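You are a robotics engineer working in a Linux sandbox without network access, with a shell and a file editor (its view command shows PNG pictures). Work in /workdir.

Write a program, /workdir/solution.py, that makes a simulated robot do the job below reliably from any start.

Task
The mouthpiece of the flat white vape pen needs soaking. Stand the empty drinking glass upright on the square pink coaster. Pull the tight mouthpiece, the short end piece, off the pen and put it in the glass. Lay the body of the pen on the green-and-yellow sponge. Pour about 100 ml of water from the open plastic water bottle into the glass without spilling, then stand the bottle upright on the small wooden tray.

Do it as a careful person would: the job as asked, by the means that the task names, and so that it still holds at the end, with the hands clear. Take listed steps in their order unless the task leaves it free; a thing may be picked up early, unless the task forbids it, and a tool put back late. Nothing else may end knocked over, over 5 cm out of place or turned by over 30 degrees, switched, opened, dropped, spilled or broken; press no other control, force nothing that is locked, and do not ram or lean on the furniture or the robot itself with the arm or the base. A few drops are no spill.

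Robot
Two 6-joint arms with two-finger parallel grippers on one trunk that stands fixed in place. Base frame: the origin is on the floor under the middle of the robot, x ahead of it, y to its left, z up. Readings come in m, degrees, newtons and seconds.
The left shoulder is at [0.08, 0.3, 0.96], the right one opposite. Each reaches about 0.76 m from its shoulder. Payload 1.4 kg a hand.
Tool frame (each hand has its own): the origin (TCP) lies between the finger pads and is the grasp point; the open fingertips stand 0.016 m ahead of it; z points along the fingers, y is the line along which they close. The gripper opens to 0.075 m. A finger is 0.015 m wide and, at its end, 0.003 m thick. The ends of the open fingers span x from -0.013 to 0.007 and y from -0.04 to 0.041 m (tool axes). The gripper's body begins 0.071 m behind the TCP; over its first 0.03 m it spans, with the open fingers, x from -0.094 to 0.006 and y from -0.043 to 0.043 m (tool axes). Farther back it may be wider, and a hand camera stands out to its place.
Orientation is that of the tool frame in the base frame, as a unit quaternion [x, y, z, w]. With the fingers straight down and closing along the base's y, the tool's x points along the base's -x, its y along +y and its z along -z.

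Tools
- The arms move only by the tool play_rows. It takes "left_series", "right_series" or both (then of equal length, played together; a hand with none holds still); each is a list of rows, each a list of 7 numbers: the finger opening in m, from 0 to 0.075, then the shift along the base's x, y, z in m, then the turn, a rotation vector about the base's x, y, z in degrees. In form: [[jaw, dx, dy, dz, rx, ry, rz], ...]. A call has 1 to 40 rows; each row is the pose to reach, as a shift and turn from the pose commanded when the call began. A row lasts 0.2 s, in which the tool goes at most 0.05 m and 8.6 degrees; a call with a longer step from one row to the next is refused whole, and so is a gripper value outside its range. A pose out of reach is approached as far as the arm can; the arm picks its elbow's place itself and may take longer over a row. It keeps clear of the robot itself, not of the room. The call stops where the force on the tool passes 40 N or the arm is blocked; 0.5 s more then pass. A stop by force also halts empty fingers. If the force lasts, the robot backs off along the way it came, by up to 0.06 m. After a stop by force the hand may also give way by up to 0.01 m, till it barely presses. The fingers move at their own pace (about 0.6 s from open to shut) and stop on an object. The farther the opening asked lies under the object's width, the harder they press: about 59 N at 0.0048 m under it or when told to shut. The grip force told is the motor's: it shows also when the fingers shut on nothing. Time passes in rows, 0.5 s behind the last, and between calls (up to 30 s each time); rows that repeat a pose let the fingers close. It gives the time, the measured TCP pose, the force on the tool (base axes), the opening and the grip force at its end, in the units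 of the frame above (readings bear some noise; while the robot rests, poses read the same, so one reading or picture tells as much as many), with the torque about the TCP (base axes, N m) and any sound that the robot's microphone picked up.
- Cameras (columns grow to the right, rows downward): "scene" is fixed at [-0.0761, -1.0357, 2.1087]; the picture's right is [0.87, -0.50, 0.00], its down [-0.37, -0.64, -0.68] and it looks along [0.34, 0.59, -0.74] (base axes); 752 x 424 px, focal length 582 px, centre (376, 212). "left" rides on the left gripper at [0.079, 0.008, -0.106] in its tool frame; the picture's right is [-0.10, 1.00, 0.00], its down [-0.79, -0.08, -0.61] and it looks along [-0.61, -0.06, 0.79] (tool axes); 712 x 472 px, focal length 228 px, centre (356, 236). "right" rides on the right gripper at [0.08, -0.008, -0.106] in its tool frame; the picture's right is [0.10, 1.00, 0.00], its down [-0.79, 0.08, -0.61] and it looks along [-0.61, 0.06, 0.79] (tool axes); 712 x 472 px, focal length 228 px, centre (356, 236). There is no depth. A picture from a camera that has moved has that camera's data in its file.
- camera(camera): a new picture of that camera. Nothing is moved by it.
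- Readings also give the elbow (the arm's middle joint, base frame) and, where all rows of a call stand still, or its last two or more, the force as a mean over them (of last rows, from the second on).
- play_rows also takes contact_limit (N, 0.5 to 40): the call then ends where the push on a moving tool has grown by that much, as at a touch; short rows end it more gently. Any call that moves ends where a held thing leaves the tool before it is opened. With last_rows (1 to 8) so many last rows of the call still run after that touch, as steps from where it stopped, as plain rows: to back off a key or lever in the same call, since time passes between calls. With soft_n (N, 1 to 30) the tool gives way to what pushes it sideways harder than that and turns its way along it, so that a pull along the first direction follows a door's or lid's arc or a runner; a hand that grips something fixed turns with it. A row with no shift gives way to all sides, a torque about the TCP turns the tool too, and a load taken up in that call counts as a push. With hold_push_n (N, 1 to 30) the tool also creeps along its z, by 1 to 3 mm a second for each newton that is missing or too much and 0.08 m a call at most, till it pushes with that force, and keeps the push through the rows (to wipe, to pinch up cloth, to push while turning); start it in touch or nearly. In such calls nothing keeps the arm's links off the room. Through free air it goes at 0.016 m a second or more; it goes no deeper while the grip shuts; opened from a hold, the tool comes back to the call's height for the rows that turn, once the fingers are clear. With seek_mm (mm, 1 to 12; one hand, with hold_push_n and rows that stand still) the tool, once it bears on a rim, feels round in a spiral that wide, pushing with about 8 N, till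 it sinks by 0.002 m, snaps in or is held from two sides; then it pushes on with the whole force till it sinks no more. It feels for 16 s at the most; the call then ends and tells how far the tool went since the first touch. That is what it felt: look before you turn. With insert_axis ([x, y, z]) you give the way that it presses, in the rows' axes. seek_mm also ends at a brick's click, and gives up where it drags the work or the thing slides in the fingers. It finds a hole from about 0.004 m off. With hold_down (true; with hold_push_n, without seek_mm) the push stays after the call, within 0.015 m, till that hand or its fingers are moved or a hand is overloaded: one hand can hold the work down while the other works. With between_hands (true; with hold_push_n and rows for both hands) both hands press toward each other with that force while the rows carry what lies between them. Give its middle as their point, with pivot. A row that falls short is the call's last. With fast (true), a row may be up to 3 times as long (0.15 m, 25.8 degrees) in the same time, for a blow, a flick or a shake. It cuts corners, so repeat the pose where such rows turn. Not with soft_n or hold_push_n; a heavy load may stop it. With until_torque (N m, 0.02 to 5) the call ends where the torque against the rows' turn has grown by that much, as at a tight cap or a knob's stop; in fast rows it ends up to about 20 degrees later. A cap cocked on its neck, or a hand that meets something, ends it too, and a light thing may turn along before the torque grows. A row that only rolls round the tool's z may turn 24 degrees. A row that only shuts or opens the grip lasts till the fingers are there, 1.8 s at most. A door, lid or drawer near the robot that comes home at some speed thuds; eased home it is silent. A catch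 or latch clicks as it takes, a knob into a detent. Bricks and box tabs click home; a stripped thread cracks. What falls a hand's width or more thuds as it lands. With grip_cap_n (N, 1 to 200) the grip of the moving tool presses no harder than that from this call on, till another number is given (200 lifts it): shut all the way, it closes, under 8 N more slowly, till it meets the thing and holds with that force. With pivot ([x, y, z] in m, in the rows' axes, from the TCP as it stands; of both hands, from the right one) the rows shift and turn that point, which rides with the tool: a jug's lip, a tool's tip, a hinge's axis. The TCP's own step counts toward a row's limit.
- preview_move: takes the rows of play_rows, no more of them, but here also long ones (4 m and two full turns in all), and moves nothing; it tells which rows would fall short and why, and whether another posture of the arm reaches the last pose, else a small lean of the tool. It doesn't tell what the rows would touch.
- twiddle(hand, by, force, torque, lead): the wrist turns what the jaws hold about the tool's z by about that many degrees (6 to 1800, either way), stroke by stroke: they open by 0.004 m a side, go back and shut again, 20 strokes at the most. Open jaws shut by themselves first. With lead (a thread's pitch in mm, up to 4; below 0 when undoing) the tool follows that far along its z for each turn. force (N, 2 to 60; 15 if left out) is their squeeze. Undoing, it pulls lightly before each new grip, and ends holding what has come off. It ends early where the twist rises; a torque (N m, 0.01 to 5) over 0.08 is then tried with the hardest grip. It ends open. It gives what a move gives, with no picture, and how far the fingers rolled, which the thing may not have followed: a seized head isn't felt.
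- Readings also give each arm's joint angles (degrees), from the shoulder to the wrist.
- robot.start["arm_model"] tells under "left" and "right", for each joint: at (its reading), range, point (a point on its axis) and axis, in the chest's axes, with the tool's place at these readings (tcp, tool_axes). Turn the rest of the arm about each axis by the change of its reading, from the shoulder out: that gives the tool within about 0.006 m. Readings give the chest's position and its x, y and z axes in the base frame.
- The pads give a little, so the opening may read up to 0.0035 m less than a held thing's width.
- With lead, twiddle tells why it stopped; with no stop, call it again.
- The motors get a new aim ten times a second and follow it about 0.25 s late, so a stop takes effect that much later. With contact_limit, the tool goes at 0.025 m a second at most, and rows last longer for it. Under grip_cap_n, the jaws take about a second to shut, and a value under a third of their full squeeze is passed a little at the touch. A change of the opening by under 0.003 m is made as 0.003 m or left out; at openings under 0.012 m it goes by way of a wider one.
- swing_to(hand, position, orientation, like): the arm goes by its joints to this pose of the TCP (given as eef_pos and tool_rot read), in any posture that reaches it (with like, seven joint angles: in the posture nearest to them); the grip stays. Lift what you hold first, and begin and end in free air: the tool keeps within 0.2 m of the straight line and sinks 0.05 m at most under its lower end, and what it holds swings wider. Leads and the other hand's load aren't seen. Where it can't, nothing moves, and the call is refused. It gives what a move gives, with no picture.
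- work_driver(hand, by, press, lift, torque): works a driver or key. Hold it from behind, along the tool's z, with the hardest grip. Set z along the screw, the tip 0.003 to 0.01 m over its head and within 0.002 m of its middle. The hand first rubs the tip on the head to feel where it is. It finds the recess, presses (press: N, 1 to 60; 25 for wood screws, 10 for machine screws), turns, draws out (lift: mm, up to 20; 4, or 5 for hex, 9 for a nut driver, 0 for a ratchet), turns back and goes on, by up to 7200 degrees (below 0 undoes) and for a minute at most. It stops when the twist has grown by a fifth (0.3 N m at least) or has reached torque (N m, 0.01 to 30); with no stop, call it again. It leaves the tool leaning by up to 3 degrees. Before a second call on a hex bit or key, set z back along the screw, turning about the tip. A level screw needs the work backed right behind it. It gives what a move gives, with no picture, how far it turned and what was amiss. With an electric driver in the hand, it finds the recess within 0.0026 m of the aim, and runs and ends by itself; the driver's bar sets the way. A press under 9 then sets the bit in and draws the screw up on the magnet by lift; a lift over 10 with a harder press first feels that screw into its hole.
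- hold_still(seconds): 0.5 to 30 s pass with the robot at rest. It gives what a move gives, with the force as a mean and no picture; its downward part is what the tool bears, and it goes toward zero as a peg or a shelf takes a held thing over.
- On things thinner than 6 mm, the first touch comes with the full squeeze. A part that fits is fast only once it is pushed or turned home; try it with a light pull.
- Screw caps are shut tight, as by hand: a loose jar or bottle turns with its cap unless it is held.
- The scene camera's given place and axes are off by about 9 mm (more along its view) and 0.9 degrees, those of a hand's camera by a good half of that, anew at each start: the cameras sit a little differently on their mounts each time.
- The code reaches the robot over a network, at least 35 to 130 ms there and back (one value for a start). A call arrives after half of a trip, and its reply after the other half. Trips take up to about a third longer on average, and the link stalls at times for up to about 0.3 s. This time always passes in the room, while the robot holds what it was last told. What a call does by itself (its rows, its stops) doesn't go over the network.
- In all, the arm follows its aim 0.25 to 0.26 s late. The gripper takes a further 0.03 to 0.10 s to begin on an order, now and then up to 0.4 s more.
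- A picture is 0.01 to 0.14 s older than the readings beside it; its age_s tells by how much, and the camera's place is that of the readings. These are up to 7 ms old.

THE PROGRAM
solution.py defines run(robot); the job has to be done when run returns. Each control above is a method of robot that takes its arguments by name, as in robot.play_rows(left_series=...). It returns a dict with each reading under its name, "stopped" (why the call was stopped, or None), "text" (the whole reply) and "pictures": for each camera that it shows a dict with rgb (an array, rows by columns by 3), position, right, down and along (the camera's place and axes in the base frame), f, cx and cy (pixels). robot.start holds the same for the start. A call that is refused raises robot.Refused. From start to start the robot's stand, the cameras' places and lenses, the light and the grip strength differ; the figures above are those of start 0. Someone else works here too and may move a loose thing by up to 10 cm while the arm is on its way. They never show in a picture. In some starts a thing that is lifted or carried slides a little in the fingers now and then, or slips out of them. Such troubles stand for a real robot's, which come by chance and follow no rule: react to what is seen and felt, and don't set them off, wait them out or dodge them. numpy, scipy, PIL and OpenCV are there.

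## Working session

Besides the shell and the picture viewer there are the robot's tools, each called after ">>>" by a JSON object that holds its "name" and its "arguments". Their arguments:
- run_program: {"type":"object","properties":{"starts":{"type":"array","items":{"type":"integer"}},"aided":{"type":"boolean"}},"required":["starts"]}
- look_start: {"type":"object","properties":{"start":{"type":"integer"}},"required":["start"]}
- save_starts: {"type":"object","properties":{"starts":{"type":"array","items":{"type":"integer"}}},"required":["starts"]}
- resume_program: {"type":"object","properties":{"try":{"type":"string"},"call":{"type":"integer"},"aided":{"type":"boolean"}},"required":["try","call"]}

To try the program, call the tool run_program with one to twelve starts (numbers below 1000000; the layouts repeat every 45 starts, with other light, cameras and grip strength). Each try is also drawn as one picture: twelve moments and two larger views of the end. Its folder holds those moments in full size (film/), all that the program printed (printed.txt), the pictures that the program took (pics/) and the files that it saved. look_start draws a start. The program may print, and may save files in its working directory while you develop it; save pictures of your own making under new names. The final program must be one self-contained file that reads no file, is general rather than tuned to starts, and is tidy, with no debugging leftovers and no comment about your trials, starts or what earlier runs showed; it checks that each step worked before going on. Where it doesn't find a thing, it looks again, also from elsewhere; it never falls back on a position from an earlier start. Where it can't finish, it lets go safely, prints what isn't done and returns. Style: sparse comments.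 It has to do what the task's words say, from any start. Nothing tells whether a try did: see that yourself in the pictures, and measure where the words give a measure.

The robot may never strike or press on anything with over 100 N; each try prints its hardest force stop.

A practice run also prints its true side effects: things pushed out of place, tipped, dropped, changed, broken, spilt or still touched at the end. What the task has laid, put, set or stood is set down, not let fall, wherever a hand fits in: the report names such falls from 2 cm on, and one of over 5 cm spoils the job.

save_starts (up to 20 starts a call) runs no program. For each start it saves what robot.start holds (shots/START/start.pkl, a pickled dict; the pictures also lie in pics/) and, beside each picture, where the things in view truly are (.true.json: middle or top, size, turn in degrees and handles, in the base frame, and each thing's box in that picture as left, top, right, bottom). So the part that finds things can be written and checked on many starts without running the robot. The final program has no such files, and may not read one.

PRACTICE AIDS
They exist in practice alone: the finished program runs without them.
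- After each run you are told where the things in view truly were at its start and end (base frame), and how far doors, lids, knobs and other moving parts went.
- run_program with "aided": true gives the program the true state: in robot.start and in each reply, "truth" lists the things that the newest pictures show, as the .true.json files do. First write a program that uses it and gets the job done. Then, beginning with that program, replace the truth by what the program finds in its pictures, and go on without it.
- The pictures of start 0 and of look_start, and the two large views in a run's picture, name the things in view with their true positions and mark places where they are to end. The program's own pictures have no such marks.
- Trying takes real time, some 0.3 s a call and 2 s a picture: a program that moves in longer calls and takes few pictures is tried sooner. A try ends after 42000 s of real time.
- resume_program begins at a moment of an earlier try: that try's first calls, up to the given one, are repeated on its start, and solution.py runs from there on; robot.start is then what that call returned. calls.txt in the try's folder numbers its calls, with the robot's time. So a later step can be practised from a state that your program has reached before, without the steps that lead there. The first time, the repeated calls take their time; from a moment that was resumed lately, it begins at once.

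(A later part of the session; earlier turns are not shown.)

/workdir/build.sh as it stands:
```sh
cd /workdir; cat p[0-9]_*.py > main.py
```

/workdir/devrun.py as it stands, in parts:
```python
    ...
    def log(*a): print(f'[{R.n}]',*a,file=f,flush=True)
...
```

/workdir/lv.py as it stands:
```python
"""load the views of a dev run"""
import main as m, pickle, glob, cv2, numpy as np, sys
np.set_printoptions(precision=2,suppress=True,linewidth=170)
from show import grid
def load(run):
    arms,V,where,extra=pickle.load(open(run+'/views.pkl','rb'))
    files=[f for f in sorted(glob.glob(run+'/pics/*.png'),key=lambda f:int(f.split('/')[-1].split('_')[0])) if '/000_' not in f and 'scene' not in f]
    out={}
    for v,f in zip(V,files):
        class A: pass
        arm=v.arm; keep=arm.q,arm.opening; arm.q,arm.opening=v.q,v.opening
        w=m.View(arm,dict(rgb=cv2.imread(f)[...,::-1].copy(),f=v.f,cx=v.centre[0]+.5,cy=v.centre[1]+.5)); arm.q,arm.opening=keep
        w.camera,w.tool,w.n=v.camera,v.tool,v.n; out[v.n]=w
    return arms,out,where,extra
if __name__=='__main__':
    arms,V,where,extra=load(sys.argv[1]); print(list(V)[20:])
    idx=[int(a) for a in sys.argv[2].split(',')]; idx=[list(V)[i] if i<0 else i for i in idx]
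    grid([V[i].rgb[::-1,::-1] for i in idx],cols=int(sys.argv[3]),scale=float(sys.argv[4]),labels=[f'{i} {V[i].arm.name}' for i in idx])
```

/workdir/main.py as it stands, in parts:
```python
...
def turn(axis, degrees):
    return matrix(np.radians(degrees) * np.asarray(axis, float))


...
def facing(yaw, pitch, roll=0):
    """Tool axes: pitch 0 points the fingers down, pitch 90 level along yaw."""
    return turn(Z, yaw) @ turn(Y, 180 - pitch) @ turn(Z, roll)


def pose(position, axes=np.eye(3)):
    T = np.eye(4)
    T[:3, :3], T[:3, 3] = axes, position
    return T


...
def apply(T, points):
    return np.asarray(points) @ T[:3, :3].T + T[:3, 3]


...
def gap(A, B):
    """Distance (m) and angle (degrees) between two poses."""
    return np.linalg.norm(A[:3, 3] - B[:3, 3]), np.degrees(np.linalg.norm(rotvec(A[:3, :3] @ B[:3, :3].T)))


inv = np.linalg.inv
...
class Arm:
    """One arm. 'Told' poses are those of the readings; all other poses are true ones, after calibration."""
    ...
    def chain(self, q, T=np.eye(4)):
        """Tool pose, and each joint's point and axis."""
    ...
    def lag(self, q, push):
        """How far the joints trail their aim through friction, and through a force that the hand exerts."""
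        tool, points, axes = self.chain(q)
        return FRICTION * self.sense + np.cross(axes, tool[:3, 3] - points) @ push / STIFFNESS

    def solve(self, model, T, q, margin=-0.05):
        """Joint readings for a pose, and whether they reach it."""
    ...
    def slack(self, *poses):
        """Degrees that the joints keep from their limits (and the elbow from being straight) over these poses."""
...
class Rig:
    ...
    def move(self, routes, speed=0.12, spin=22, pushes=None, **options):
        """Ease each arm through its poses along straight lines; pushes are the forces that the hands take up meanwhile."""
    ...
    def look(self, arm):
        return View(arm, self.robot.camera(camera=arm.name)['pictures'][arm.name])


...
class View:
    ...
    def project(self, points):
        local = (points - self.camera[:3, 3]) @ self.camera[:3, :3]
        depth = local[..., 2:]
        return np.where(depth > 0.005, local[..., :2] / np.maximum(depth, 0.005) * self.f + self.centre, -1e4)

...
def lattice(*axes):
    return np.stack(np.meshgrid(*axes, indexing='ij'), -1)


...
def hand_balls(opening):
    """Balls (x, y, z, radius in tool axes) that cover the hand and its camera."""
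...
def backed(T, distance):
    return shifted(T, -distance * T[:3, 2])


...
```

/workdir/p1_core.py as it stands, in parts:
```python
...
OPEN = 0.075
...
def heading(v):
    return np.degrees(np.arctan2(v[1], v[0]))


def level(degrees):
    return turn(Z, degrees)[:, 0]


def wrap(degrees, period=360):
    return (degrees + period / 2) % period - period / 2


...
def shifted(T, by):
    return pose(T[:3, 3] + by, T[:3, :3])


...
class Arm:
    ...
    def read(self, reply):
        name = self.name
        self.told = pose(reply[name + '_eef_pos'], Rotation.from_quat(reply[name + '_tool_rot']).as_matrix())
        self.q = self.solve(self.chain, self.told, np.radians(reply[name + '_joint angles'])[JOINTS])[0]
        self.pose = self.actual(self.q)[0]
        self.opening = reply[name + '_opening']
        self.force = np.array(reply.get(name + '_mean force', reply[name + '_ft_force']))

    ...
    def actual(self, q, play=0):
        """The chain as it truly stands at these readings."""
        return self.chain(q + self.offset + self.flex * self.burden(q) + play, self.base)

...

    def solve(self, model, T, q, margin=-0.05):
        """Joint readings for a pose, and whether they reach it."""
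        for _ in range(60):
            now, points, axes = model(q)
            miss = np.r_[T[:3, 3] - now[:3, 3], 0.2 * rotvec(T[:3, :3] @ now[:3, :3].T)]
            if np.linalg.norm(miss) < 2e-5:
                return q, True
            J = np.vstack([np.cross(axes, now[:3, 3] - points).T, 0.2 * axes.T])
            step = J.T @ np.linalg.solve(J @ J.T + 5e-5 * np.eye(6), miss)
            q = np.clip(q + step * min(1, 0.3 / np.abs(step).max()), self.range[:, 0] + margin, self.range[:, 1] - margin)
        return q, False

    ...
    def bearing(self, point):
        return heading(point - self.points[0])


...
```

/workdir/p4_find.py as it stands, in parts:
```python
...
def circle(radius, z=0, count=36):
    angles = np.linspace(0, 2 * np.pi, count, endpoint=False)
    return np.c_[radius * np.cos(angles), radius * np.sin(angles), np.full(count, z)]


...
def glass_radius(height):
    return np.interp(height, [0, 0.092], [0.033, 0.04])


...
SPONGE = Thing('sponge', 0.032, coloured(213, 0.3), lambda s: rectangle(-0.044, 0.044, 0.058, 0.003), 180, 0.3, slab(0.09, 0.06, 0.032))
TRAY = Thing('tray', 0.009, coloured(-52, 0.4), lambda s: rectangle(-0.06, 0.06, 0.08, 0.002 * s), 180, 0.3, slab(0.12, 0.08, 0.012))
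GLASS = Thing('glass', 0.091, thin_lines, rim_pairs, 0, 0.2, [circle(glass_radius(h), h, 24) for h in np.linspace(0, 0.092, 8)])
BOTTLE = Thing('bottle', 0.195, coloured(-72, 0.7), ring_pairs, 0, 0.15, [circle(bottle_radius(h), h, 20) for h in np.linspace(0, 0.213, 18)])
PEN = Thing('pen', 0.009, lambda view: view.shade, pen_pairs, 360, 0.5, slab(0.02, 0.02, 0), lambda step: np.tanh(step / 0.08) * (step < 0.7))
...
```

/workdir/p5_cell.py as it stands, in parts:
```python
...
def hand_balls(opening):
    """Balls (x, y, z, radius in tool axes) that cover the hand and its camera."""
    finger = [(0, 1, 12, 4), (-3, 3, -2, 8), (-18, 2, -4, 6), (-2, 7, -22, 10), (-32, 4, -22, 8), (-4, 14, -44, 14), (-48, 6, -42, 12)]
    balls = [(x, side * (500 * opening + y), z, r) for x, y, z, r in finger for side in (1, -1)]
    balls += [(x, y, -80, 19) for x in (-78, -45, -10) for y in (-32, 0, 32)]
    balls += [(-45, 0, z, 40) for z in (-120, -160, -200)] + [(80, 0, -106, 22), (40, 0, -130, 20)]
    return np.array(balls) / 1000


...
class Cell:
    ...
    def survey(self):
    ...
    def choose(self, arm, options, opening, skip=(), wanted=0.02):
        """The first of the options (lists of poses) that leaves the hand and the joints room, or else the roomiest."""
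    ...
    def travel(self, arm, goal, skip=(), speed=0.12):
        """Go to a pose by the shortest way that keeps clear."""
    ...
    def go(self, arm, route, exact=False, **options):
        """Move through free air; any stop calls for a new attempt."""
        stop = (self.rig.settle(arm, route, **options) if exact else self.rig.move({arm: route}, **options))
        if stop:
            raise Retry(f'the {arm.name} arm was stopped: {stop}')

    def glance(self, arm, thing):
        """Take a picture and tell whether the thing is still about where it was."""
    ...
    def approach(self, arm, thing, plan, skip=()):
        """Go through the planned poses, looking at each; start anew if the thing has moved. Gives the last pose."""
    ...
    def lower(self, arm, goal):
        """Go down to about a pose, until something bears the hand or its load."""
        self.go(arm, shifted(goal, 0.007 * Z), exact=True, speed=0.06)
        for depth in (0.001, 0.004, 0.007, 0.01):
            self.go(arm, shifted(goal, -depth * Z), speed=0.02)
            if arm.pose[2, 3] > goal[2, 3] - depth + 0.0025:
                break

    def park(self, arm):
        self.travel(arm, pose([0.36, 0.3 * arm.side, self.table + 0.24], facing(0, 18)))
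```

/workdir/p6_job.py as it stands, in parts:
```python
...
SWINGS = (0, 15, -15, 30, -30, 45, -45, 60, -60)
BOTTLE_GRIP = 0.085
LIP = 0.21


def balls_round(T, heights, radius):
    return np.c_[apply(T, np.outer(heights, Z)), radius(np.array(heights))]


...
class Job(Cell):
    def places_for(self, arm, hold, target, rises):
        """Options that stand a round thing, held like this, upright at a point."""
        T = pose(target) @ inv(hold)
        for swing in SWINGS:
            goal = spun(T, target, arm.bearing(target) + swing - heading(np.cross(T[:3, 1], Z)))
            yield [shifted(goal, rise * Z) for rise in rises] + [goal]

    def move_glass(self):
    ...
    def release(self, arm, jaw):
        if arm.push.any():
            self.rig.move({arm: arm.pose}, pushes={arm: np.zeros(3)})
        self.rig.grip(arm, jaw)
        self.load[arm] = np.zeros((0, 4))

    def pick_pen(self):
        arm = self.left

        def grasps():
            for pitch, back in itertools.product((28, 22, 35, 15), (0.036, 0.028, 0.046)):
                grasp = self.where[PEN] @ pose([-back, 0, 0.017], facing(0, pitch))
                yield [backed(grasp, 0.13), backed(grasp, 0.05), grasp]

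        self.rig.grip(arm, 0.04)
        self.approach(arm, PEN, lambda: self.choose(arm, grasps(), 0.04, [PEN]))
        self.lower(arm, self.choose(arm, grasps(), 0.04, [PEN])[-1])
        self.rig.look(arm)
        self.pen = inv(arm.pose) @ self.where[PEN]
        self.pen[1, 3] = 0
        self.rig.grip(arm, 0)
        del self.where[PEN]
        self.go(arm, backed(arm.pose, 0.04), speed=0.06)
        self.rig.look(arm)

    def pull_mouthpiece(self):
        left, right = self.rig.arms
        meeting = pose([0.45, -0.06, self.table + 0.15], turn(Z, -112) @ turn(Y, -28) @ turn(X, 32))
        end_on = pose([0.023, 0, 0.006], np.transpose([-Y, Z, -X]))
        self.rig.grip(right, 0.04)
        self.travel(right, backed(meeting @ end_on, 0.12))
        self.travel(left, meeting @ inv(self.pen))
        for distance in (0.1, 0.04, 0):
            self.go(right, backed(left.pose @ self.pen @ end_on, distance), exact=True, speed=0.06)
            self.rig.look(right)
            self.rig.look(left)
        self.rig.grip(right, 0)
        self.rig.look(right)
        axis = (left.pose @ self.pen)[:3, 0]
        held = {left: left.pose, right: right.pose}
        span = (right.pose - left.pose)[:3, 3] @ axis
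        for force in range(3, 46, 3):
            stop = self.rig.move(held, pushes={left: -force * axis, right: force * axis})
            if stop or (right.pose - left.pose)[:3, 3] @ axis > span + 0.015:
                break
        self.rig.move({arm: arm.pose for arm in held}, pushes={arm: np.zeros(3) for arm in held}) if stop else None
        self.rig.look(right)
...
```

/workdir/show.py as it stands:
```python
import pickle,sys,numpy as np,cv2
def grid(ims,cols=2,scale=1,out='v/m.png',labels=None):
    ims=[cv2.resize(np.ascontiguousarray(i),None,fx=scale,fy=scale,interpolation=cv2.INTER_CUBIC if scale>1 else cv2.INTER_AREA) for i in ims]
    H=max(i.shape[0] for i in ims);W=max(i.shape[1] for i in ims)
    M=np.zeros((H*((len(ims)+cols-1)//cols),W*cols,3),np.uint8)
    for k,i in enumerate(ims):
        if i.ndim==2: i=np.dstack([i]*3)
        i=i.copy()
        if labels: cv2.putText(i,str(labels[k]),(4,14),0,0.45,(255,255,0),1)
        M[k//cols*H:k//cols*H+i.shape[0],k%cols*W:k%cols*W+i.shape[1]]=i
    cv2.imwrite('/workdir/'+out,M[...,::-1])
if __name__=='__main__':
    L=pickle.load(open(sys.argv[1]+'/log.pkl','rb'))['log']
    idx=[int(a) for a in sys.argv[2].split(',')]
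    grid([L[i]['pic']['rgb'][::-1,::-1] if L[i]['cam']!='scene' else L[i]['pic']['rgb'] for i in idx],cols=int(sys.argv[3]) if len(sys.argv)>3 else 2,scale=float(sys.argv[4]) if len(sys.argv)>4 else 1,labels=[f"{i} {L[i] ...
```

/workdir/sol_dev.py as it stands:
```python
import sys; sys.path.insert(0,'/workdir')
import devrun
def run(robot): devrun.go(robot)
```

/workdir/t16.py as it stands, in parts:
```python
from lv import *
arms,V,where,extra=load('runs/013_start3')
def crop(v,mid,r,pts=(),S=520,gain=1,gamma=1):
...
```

View /workdir/v/m.png

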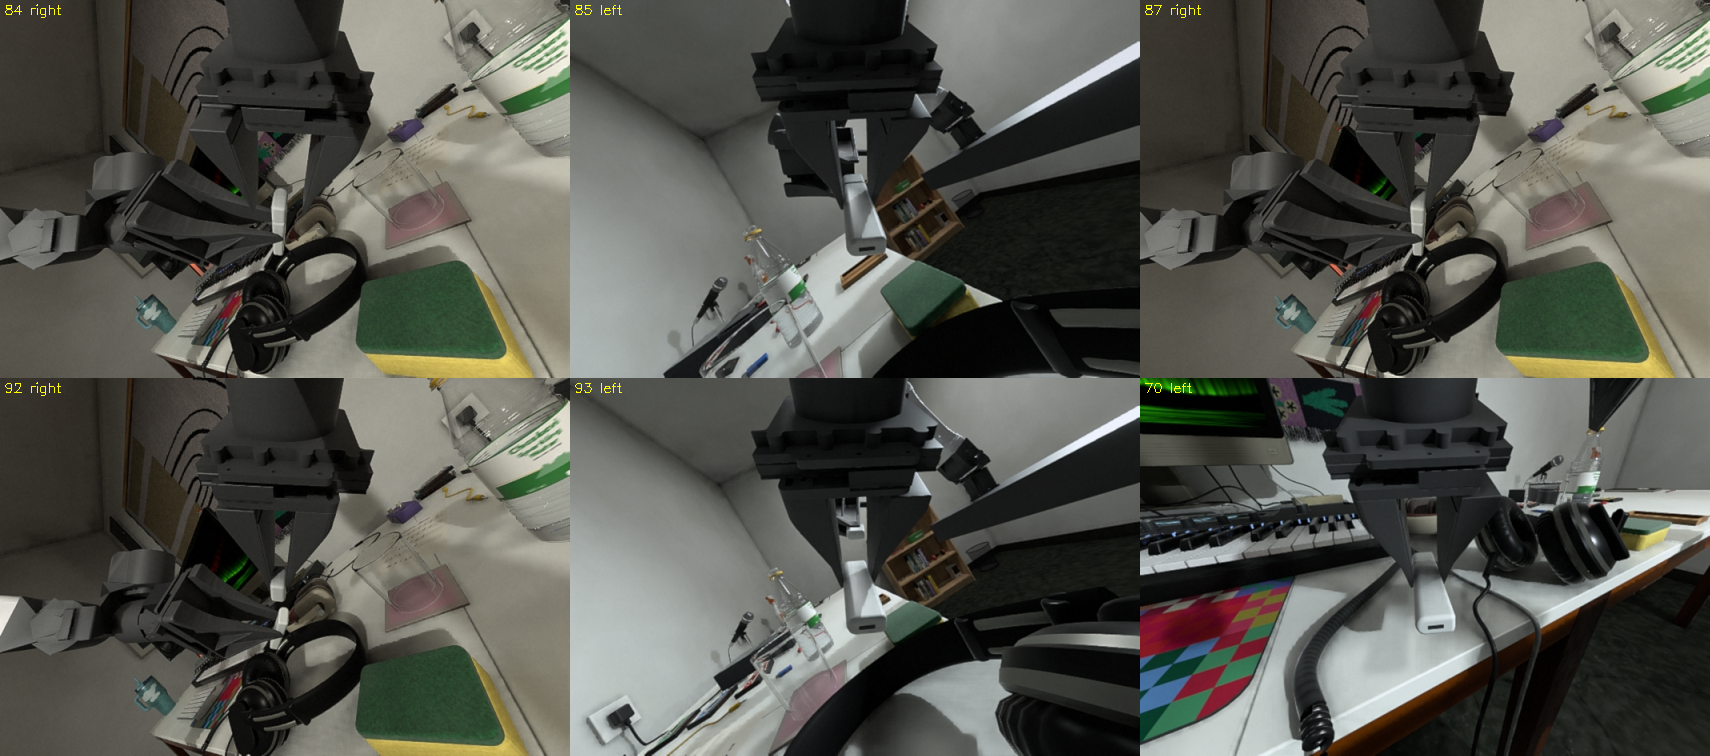

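```bash
cd /workdir && cat > k3.py <<'EOF'
import pickle, itertools, numpy as np
from main import *
np.set_printoptions(precision=2,suppress=True,linewidth=200)
st=pickle.load(open('shots/3/start.pkl','rb')); L,R=Arm('left',st),Arm('right',st)
L.actual=L.chain;R.actual=R.chain
print(np.degrees(L.range).T)
HL=pose([-.036,0,.017],facing(0,40))
HB=hand_balls(.02)
res=[]
def sprung(arm,T,f):
    q=arm.solve(arm.chain,T,arm.home)[0]; q2=q+arm.lag(q,f)
    return arm.chain(q2)[0], np.degrees(min((q2-arm.range[:,0]).min(),(arm.range[:,1]-q2).min()))
for p in ([.45,-.03,.95],[.45,.05,.95],[.45,-.1,.95]):
 for yaw,up,spin in itertools.product(range(-135,-59,15),range(-15,61,15),range(-90,91,22)):
    P=pose(p,turn(Z,yaw)@turn(Y,-up)@turn(X,spin)); TL=P@HL; sl=L.slack(TL)
    if sl<10: continue
    SL,s2=sprung(L,TL,-40*P[:3,0])
    for s in (1,-1):
        TR=P@pose([.029,0,.006],np.transpose([-s*Y,s*Z,-X]))
        sr=R.slack(TR,backed(TR,.1))
        if sr<10: continue
        SR,s3=sprung(R,TR,40*P[:3,0])
        lowL=min((apply(T,HB[:,:3])[:,2]-HB[:,3]).min() for T in(TL,SL)); lowR=min((apply(T,HB[:,:3])[:,2]-HB[:,3]).min() for T in(TR,SR))
        res.append((round(min(sl,sr,s2,s3)),p[1],yaw,up,spin,s,round(sl),round(sr),round(s2),round(s3),'low',round(lowL-p[2],3),round(lowR-p[2],3),'spring',round(gap(TL,SL)[0],3),round(gap(TR,SR)[0],3),'camR',(apply(TR,[.08,0,-.106])-p).round(2).tolist(),'camL',(apply(SL,[.08,0,-.106])-p).round(2).tolist()))
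for r in sorted(res)[::-1][:40]: print(*r)
EOF
python k3.py
```

```text
[[-148.  -88.    2.  -88.    2. -118.]
 [ 173.  118.  175.   88.  178.  118.]]
34 -0.03 -105 30 42 1 40 34 37 39 low -0.186 0.001 spring 0.234 0.07 camR [-0.1, -0.12, 0.03] camL [-0.08, 0.32, -0.15]
33 -0.03 -120 15 64 1 37 33 40 40 low -0.104 -0.055 spring 0.224 0.041 camR [-0.11, -0.11, -0.03] camL [0.02, 0.35, -0.07]
32 -0.03 -120 15 42 1 32 34 36 41 low -0.096 -0.034 spring 0.225 0.036 camR [-0.13, -0.09, -0.01] camL [0.05, 0.35, -0.03]
31 0.05 -90 30 20 1 31 31 41 32 low -0.157 0.0 spring 0.2 0.103 camR [-0.08, -0.13, 0.05] camL [-0.12, 0.28, -0.11]
30 -0.1 -120 30 42 1 30 37 58 43 low -0.184 0.001 spring 0.246 0.049 camR [-0.13, -0.09, 0.03] camL [0.01, 0.34, -0.16]
29 0.05 -105 15 42 1 38 29 44 35 low -0.1 -0.034 spring 0.201 0.057 camR [-0.1, -0.12, -0.01] camL [-0.04, 0.33, -0.03]
29 -0.1 -105 30 42 1 43 29 45 35 low -0.212 0.001 spring 0.269 0.07 camR [-0.1, -0.12, 0.03] camL [-0.07, 0.34, -0.16]
29 -0.1 -105 30 20 1 33 29 58 31 low -0.184 0.0 spring 0.241 0.07 camR [-0.11, -0.1, 0.05] camL [-0.04, 0.33, -0.14]
28 0.05 -105 30 42 1 28 41 34 45 low -0.154 0.001 spring 0.197 0.076 camR [-0.1, -0.12, 0.03] camL [-0.07, 0.3, -0.13]
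28 0.05 -105 15 20 1 34 28 35 31 low -0.087 -0.011 spring 0.201 0.058 camR [-0.11, -0.11, 0.01] camL [0.0, 0.33, -0.0]
26 -0.03 -105 30 20 1 26 33 55 35 low -0.162 0.0 spring 0.216 0.073 camR [-0.11, -0.1, 0.05] camL [-0.03, 0.32, -0.12]
25 0.05 -120 15 64 1 25 35 37 47 low -0.079 -0.055 spring 0.202 0.041 camR [-0.11, -0.11, -0.03] camL [0.02, 0.34, -0.05]
25 -0.03 -120 15 20 1 25 33 25 37 low -0.088 -0.011 spring 0.227 0.035 camR [-0.13, -0.08, 0.01] camL [0.1, 0.35, -0.0]
24 0.05 -105 15 64 1 27 30 24 40 low -0.11 -0.054 spring 0.204 0.061 camR [-0.08, -0.13, -0.03] camL [-0.07, 0.32, -0.07]
23 -0.1 -120 15 64 1 39 23 48 36 low -0.125 -0.054 spring 0.25 0.041 camR [-0.11, -0.11, -0.03] camL [0.03, 0.36, -0.08]
22 -0.1 -120 15 42 1 39 22 45 31 low -0.115 -0.034 spring 0.247 0.037 camR [-0.13, -0.09, -0.01] camL [0.05, 0.37, -0.05]
22 -0.1 -135 15 42 1 22 22 22 28 low -0.094 -0.036 spring 0.253 0.034 camR [-0.15, -0.06, -0.01] camL [0.15, 0.36, -0.02]
21 0.05 -90 30 42 1 28 31 21 36 low -0.187 0.001 spring 0.23 0.102 camR [-0.06, -0.14, 0.03] camL [-0.16, 0.28, -0.14]
21 -0.03 -120 30 42 1 21 46 52 50 low -0.158 0.001 spring 0.218 0.049 camR [-0.13, -0.09, 0.03] camL [0.01, 0.33, -0.14]
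21 -0.1 -120 15 20 1 34 21 37 27 low -0.101 -0.011 spring 0.247 0.038 camR [-0.13, -0.08, 0.01] camL [0.1, 0.36, -0.01]
21 -0.1 -135 15 64 1 27 21 40 28 low -0.098 -0.062 spring 0.249 0.041 camR [-0.13, -0.08, -0.03] camL [0.11, 0.36, -0.06]
20 0.05 -90 30 -2 1 20 30 43 28 low -0.141 0.0 spring 0.19 0.107 camR [-0.08, -0.11, 0.08] camL [-0.06, 0.3, -0.08]
20 -0.1 -105 30 -2 1 20 29 34 27 low -0.166 0.0 spring 0.229 0.075 camR [-0.11, -0.09, 0.08] camL [0.03, 0.34, -0.11]
20 -0.1 -120 30 20 1 20 36 47 38 low -0.169 0.0 spring 0.247 0.052 camR [-0.13, -0.07, 0.05] camL [0.07, 0.35, -0.12]
19 0.05 -120 15 42 1 19 36 19 48 low -0.077 -0.034 spring 0.204 0.035 camR [-0.13, -0.09, -0.01] camL [0.06, 0.34, -0.0]
19 -0.03 -105 15 64 1 31 19 30 31 low -0.131 -0.054 spring 0.23 0.061 camR [-0.08, -0.13, -0.03] camL [-0.06, 0.34, -0.08]
19 -0.03 -105 15 42 1 49 19 47 26 low -0.124 -0.034 spring 0.225 0.058 camR [-0.1, -0.12, -0.01] camL [-0.04, 0.34, -0.05]
19 -0.03 -135 15 64 1 19 22 32 32 low -0.08 -0.065 spring 0.226 0.046 camR [-0.13, -0.08, -0.03] camL [0.11, 0.35, -0.04]
18 0.05 -105 30 20 1 18 40 42 41 low -0.142 0.0 spring 0.2 0.079 camR [-0.11, -0.1, 0.05] camL [-0.02, 0.32, -0.09]
18 -0.03 -105 30 -2 1 18 32 22 31 low -0.15 0.0 spring 0.217 0.078 camR [-0.11, -0.09, 0.08] camL [0.04, 0.34, -0.09]
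18 -0.03 -105 15 20 1 39 18 50 22 low -0.104 -0.011 spring 0.217 0.059 camR [-0.11, -0.11, 0.01] camL [-0.0, 0.34, -0.02]
18 -0.1 -105 45 20 1 26 18 38 36 low -0.24 0.005 spring 0.225 0.084 camR [-0.1, -0.09, 0.08] camL [-0.07, 0.28, -0.22]
17 0.05 -105 0 64 1 31 17 31 28 low -0.027 -0.112 spring 0.197 0.069 camR [-0.07, -0.12, -0.07] camL [-0.04, 0.32, 0.04]
17 0.05 -105 0 42 1 33 17 33 27 low -0.026 -0.085 spring 0.198 0.064 camR [-0.1, -0.11, -0.05] camL [-0.02, 0.32, 0.07]
17 -0.03 -105 45 20 1 17 28 31 42 low -0.221 0.005 spring 0.183 0.093 camR [-0.1, -0.09, 0.08] camL [-0.06, 0.25, -0.2]
17 -0.1 -135 30 64 1 17 44 34 47 low -0.208 -0.014 spring 0.235 0.032 camR [-0.14, -0.08, 0.01] camL [0.07, 0.32, -0.19]
16 0.05 -90 15 42 1 37 16 31 22 low -0.13 -0.034 spring 0.215 0.09 camR [-0.06, -0.14, -0.01] camL [-0.13, 0.3, -0.05]
16 0.05 -90 15 20 1 44 16 55 18 low -0.107 -0.011 spring 0.199 0.091 camR [-0.08, -0.14, 0.01] camL [-0.1, 0.31, -0.02]
16 -0.03 -90 30 42 1 35 16 27 34 low -0.211 0.001 spring 0.27 0.093 camR [-0.06, -0.14, 0.03] camL [-0.15, 0.32, -0.14]
16 -0.03 -120 30 20 1 16 44 26 45 low -0.151 0.0 spring 0.226 0.053 camR [-0.13, -0.07, 0.05] camL [0.08, 0.34, -0.1]
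```

```bash
cd /workdir && cat > t17.py <<'EOF'
from lv import *
arms,V,where,extra=load('runs/013_start3')
ims=[]
for n,nl in ((84,85),(81,82)):
  L=V[nl].tool; v=V[n]
  eye=m.apply(m.inv(L),v.camera[:3,3]); print(eye)
  s=-np.sign(eye[1])
  xs=np.arange(-.11,.03,.00025); zs=np.arange(-.11,.03,.00025)
  G=m.lattice(xs,[s*.0106],zs)[:,0]
  px=v.project(m.apply(L,G)).astype(np.float32)
  im=cv2.remap(v.rgb,px,None,cv2.INTER_CUBIC); im=np.uint8(255*(im/255)**.5)
  for k in range(0,560,40):
    im[k,::4]=(255,0,0); im[::4,k]=(255,0,0)
    cv2.putText(im,'%d'%round(xs[k]*1000),(0,k+10),0,.35,(255,255,0)); cv2.putText(im,'%d'%round(zs[k]*1000),(k,555),0,.35,(255,255,0))
  ims.append(im)
grid(ims,cols=2,scale=1.3)
EOF
python t17.py
```

```text
[-0.14 -0.08  0.1 ]
[-0.18 -0.08  0.12]
```

View /workdir/v/m.png

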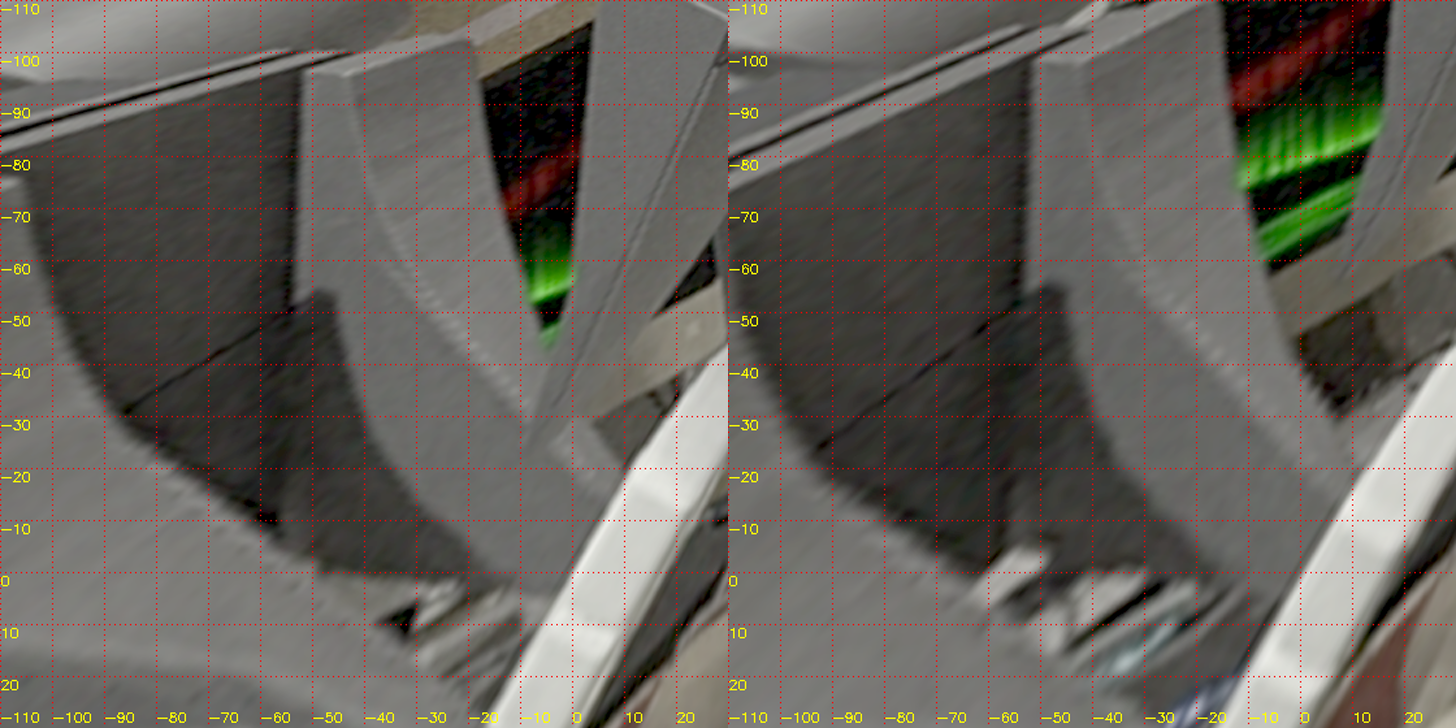

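```bash
cd /workdir && python - <<'EOF'
import re
s=open('p5_cell.py').read()
old=s[s.index("    finger = [(0, 1, 12, 4)"):s.index("    balls += [(x, y, -80, 19)")]
new='''    edges = [[(2, 1, 13, 4), (1, 3, -12, 5), (-4, 11, -46, 11)], [(-5, 1, 13, 4), (-24, 3, -13, 5), (-55, 8, -41, 9), (-85, 10, -54, 11)]]
    finger = [ball for edge in edges for a, b in zip(edge, edge[1:]) for ball in np.linspace(a, b, 4)]
    balls = [(x, side * (500 * opening + y), z, r) for x, y, z, r in finger for side in (1, -1)]
'''
s=s.replace(old,new)
open('p5_cell.py','w').write(s)
s=open('p4_find.py').read()
s=s.replace("[circle(glass_radius(h), h, 24) for h in np.linspace(0, 0.092, 8)]","[circle(glass_radius(h), h, 60) for h in np.linspace(0, 0.092, 24)]")
open('p4_find.py','w').write(s)
s=open('p6_job.py').read()
s=s.replace("BOTTLE_GRIP = 0.085\nLIP = 0.21\n",'''LIP = 0.21
BODY = 0.083
# The right hand's pose on the mouthpiece, in the pen's axes: end on, closing on the flat faces.
END_ON = pose([0.028, 0, 0.006], np.transpose([-Y, Z, -X]))
''')
s=s[:s.index("    def pick_pen(self):")]+'''    def pick_pen(self):
        arm = self.left

        def grasps():
            for pitch, back in itertools.product((38, 32, 26), (0.04, 0.032, 0.05)):
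                grasp = self.where[PEN] @ pose([-back, 0, 0.017], facing(0, pitch))
                yield [backed(grasp, 0.13), backed(grasp, 0.05), grasp]

        self.rig.grip(arm, 0.04)
        self.approach(arm, PEN, lambda: self.choose(arm, grasps(), 0.04, [PEN]))
        self.lower(arm, self.choose(arm, grasps(), 0.04, [PEN])[-1])
        self.rig.look(arm)
        self.pen = inv(arm.pose) @ self.where[PEN]
        self.pen[1, 3] = 0
        self.rig.grip(arm, 0)
        self.rig.look(arm)
        self.load[arm] = np.c_[apply(self.pen, np.linspace([-0.073, 0, 0.008], [0.015, 0, 0.008], 6)), [0.011] * 6]
        del self.where[PEN]
        self.go(arm, shifted(arm.pose, 0.04 * Z), speed=0.06)
        self.rig.look(arm)

    def pull_mouthpiece(self):
        left, right = self.rig.arms

        def meetings():
            for height, y in itertools.product((0.19, 0.23, 0.27), (0, 0.05)):
                pen = pose([0.46, y, self.table + height], turn(Z, -110) @ turn(Y, -15) @ turn(X, 35))
                yield [left.sprung(pen @ inv(self.pen), -force * pen[:3, 0]) for force in (0, 15, 30, 40)]

        holding = self.choose(left, meetings(), left.opening, [right], wanted=0.03)[0]
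        self.rig.grip(right, 0.04)
        self.travel(right, backed(holding @ self.pen @ END_ON, 0.12))
        self.travel(left, holding)
        for distance in (0.04, 0):
            self.rig.look(right)
            self.go(right, backed(left.pose @ self.pen @ END_ON, distance), exact=not distance, speed=0.06)
        self.rig.look(right)
        self.rig.look(left)
        self.rig.grip(right, 0)
        self.rig.look(right)
        axis = (left.pose @ self.pen)[:3, 0]
        held = {left: left.pose, right: right.pose}
        span = (right.pose - left.pose)[:3, 3] @ axis
        for force in range(3, 46, 3):
            stop = self.rig.move(held, pushes={left: -force * axis, right: force * axis})
            if stop or (right.pose - left.pose)[:3, 3] @ axis > span + 0.015:
                break
        self.rig.move({left: shifted(held[left], -0.06 * axis), right: shifted(held[right], 0.04 * axis)},
                      pushes={arm: np.zeros(3) for arm in held})
        self.load[left] = self.load[left][:-1]
        self.load[right] = np.array([(x, 0, 0.022, 0.008) for x in (-0.005, 0.005)])
        self.rig.look(right)
        self.rig.look(left)

    def soak_mouthpiece(self):
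        arm = self.right

        def dips():
            foot = self.where[GLASS][:3, 3]
            ahead = arm.bearing(foot)
            for height, pitch, out in itertools.product(np.arange(0.04, 0.08, 0.003), range(20, 48, 4), np.arange(-0.006, 0.022, 0.002)):
                dip = pose(foot + out * level(ahead) + height * Z, facing(ahead, pitch))
                yield [backed(shifted(dip, 0.07 * Z), 0.05), shifted(dip, 0.075 * Z), dip]

        self.travel(self.left, pose([0.4, 0.2, self.table + 0.22], facing(-30, 35)))
        dip = self.approach(arm, GLASS, lambda: self.choose(arm, dips(), 0.018, wanted=0.011))
        self.go(arm, shifted(dip, 0.025 * Z), exact=True, speed=0.05)
        self.go(arm, dip, speed=0.03)
        self.rig.look(arm)
        self.release(arm, 0.018)
        self.rig.look(arm)
        self.go(arm, [shifted(arm.pose, 0.07 * Z), backed(shifted(arm.pose, 0.07 * Z), 0.05)], speed=0.05)
        self.glance(arm, GLASS)
        self.park(arm)

    def lay_body(self):
        arm = self.left

        def rests():
            sponge = self.where[SPONGE]
            ahead = arm.bearing(sponge[:3, 3])
            lengthwise = wrap(heading(sponge[:3, 0]) - ahead, 180)
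            for swing in sorted(SWINGS, key=lambda swing: abs(wrap(swing - lengthwise, 180))):
                rest = pose(sponge[:3, 3] + SPONGE.height * Z, turn(Z, ahead + swing)) @ pose(BODY / 2 * X) @ inv(self.pen)
                yield [backed(shifted(rest, 0.03 * Z), 0.09), shifted(rest, 0.03 * Z), rest]

        rest = self.approach(arm, SPONGE, lambda: self.choose(arm, rests(), 0.032, [SPONGE]))
        self.lower(arm, rest)
        self.rig.look(arm)
        self.release(arm, 0.032)
        self.go(arm, [shifted(arm.pose, 0.03 * Z), backed(shifted(arm.pose, 0.03 * Z), 0.09)], speed=0.06)
        self.glance(arm, SPONGE)

    def watch_glass(self):
        arm, middle = self.left, self.where[GLASS][:3, 3] + 0.04 * Z
        aims = ([backed(pose(middle, facing(arm.bearing(middle) + swing, pitch)), far)]
                for far in (0.15, 0.18, 0.22) for pitch in (45, 38, 30) for swing in (0, -15, 15, -30))
        self.travel(arm, self.choose(arm, aims, arm.opening, wanted=0.03)[0])
        self.glance(arm, GLASS)

    def pick_bottle(self):
        arm = self.right

        def grasps():
            foot, tray = self.where[BOTTLE][:3, 3], self.where[TRAY][:3, 3]
            for pitch, swing in itertools.product((72, 66), SWINGS):
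                grip = pose([0.006, 0, 0.092], facing(0, pitch))
                grasp = pose(foot, turn(Z, arm.bearing(foot) + swing)) @ grip
                yield [backed(grasp, 0.15), backed(grasp, 0.08), grasp]

        self.rig.grip(arm, OPEN)
        grasp = self.approach(arm, BOTTLE, lambda: self.choose(arm, grasps(), OPEN, [BOTTLE]))
        self.go(arm, backed(grasp, 0.06), exact=True, speed=0.05)
        self.go(arm, grasp, speed=0.05)
        self.rig.look(arm)
        self.bottle = inv(arm.pose) @ pose(self.where[BOTTLE][:3, 3], turn(Z, heading(arm.pose[:3, 2])))
        self.bottle[1, 3] = 0
        self.rig.grip(arm, 0, 20)
        self.rig.look(arm)
        self.load[arm] = balls_round(self.bottle, np.r_[0.03:0.2:0.015], bottle_radius)
        del self.where[BOTTLE]
        self.go(arm, [arm.pose, shifted(arm.pose, 0.025 * Z)], speed=0.05, pushes={arm: 3.5 * Z})
        self.rig.look(arm)

    def tipped(self, facing_yaw, aside, tilt):
        """The right hand's pose with the bottle tilted toward the glass."""
        toward = level(facing_yaw + aside)
        back = np.interp(tilt, [0, 30, 45, 60], [0.1, 0.04, 0.016, 0.012])
        up = np.interp(tilt, [0, 30, 45, 60, 75, 90], [0.231, 0.218, 0.191, 0.156, 0.132, 0.122])
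        lip = self.where[GLASS][:3, 3] - back * toward + up * Z
        return pose(lip, turn(np.cross(Z, toward), tilt) @ turn(Z, facing_yaw)) @ pose(-LIP * Z) @ inv(self.bottle)

    def pour(self):
        arm = self.right
        ahead = arm.bearing(self.where[GLASS][:3, 3])
        ways = [(ahead + swing, aside) for aside in (55, 45, 65) for swing in (-15, 0, -30, 15, -45, 30)]
        options = [[self.tipped(*way, tilt) for tilt in range(0, 106, 15)] for way in ways]
        chosen = self.choose(arm, options, arm.opening, wanted=0.012)
        way = next(way for way, option in zip(ways, options) if option is chosen)
        log('way', way, ahead)
        self.travel(arm, chosen[0], speed=0.06)
        self.rig.look(self.left)
        self.go(arm, chosen[1:4], speed=0.06)
        for tilt in range(48, 92, 2):
            self.go(arm, self.tipped(*way, tilt))
            self.rig.look(self.left)
        self.rig.look(arm)
        self.go(arm, chosen[4::-1], speed=0.06)
        self.rig.look(self.left)

    def return_bottle(self):
        arm = self.right
        floor = self.where[TRAY][:3, 3] + 0.004 * Z
        above, goal = self.choose(arm, self.places_for(arm, self.bottle, floor, [0.025]), arm.opening, [TRAY])
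        self.travel(arm, above, [TRAY], speed=0.06)
        self.rig.look(arm)
        self.lower(arm, goal)
        self.where[BOTTLE] = pose((arm.pose @ self.bottle)[:3, 3])
        self.release(arm, OPEN)
        self.go(arm, backed(arm.pose, 0.09), speed=0.04)
        self.glance(arm, BOTTLE)


def run(robot):
    job = Job(robot)
    job.survey()
    job.move_glass()
    job.pick_pen()
    job.pull_mouthpiece()
    job.soak_mouthpiece()
    job.lay_body()
    job.watch_glass()
    job.pick_bottle()
    job.pour()
    job.return_bottle()
    for arm in job.rig.arms:
        job.park(arm)
'''
open('p6_job.py','w').write(s)
s=open('p1_core.py').read()
s=s.replace("    def solve(self, model",'''    def sprung(self, T, push):
        """Where the hand flies from a pose when what it pushes against gives way."""
        q = self.solve(self.actual, T, self.home)[0]
        return self.actual(q + self.lag(q, push))[0]

    def solve(self, model''')
open('p1_core.py','w').write(s)
EOF
sh build.sh; python -c "import main"; diff solution.py sol_dev.py
```

```text
(no output)
```

>>> {"name": "run_program", "arguments": {"starts": [3], "aided": true}}

```text
start 3: the program ran to its end; ended at 239 s after 199 calls; force stops 0; side effects: none; picture: runs/014_start3/film.png
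truly, at the start (base frame, m): drinking glass middle [0.48, -0.22, 0.796], turned -90.0 degrees; coaster middle [0.61, -0.1, 0.752], turned -90.0 degrees; vape pen middle [0.459, 0.282, 0.756], turned 68.0 degrees; vape mouthpiece middle [0.509, 0.262, 0.756], turned 68.0 degrees; sponge middle [0.45, -0.09, 0.766]; water bottle middle [0.62, -0.26, 0.856], turned -90.0 degrees; wooden tray middle [0.48, -0.35, 0.756], turned 0.0 degrees; end of the coiled cable middle [0.396, 0.368, 0.756], turned -79.0 degrees; studio headphones middle [0.482, 0.095, 0.792], turned -66.0 degrees; headphone cable middle [0.393, 0.3, 0.655]; B5 piano key middle [0.655, 0.306, 0.792], turned to -0.0 degrees (shut 0.0, open 3.0); A5 piano key middle [0.656, 0.331, 0.792], turned to -0.0 degrees (shut 0.0, open 3.0); G5 piano key middle [0.657, 0.357, 0.792], turned to -0.0 degrees (shut 0.0, open 3.0); C6 piano key middle [0.664, 0.285, 0.792], turned to -0.0 degrees (shut 0.0, open 3.0); F5 piano key middle [0.657, 0.382, 0.792], turned to -0.0 degrees (shut 0.0, open 3.0); chequered mouse pad middle [0.534, 0.522, 0.751], turned -91.0 degrees
truly, at the end (base frame, m): drinking glass middle [0.608, -0.103, 0.8], turned -84.0 degrees; coaster middle [0.61, -0.1, 0.752], turned -90.0 degrees; vape pen middle [0.446, -0.082, 0.788], turned 30.0 degrees; sponge middle [0.45, -0.09, 0.766]; water bottle middle [0.482, -0.349, 0.86], turned -100.0 degrees; wooden tray middle [0.48, -0.35, 0.756], turned 0.0 degrees; end of the coiled cable middle [0.396, 0.368, 0.756], turned -79.0 degrees; studio headphones middle [0.482, 0.095, 0.792], turned -66.0 degrees; headphone cable middle [0.393, 0.3, 0.655]; B5 piano key middle [0.655, 0.306, 0.792], turned to -0.0 degrees (shut 0.0, open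 3.0); A5 piano key middle [0.656, 0.331, 0.792], turned to -0.0 degrees (shut 0.0, open 3.0); G5 piano key middle [0.657, 0.357, 0.792], turned to -0.0 degrees (shut 0.0, open 3.0); C6 piano key middle [0.664, 0.285, 0.792], turned to -0.0 degrees (shut 0.0, open 3.0); F5 piano key middle [0.657, 0.382, 0.792], turned to -0.0 degrees (shut 0.0, open 3.0); chequered mouse pad middle [0.534, 0.522, 0.751], turned -91.0 degrees; E5 piano key middle [0.659, 0.401, 0.792], turned to -0.0 degrees (shut 0.0, open 3.0)
truly, parts that move: B5 piano key turns from 0 (shut) to 3 (open) degrees: -0 at the start, -0 to -0 on the way, -0 at the end; A5 piano key turns from 0 (shut) to 3 (open) degrees: -0 at the start, -0 to -0 on the way, -0 at the end; G5 piano key turns from 0 (shut) to 3 (open) degrees: -0 at the start, -0 to -0 on the way, -0 at the end; C6 piano key turns from 0 (shut) to 3 (open) degrees: -0 at the start, -0 to -0 on the way, -0 at the end; F5 piano key turns from 0 (shut) to 3 (open) degrees: -0 at the start, -0 to -0 on the way, -0 at the end; E5 piano key turns from 0 (shut) to 3 (open) degrees: -0 at the start, -0 to -0 on the way, -0 at the end; menu mouse button slides from 0 (shut) to 1 (open) mm: -0 at the start, -0 to -0 on the way, -0 at the end; D5 piano key turns from 0 (shut) to 3 (open) degrees: -0 at the start, -0 to -0 on the way, -0 at the end
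```

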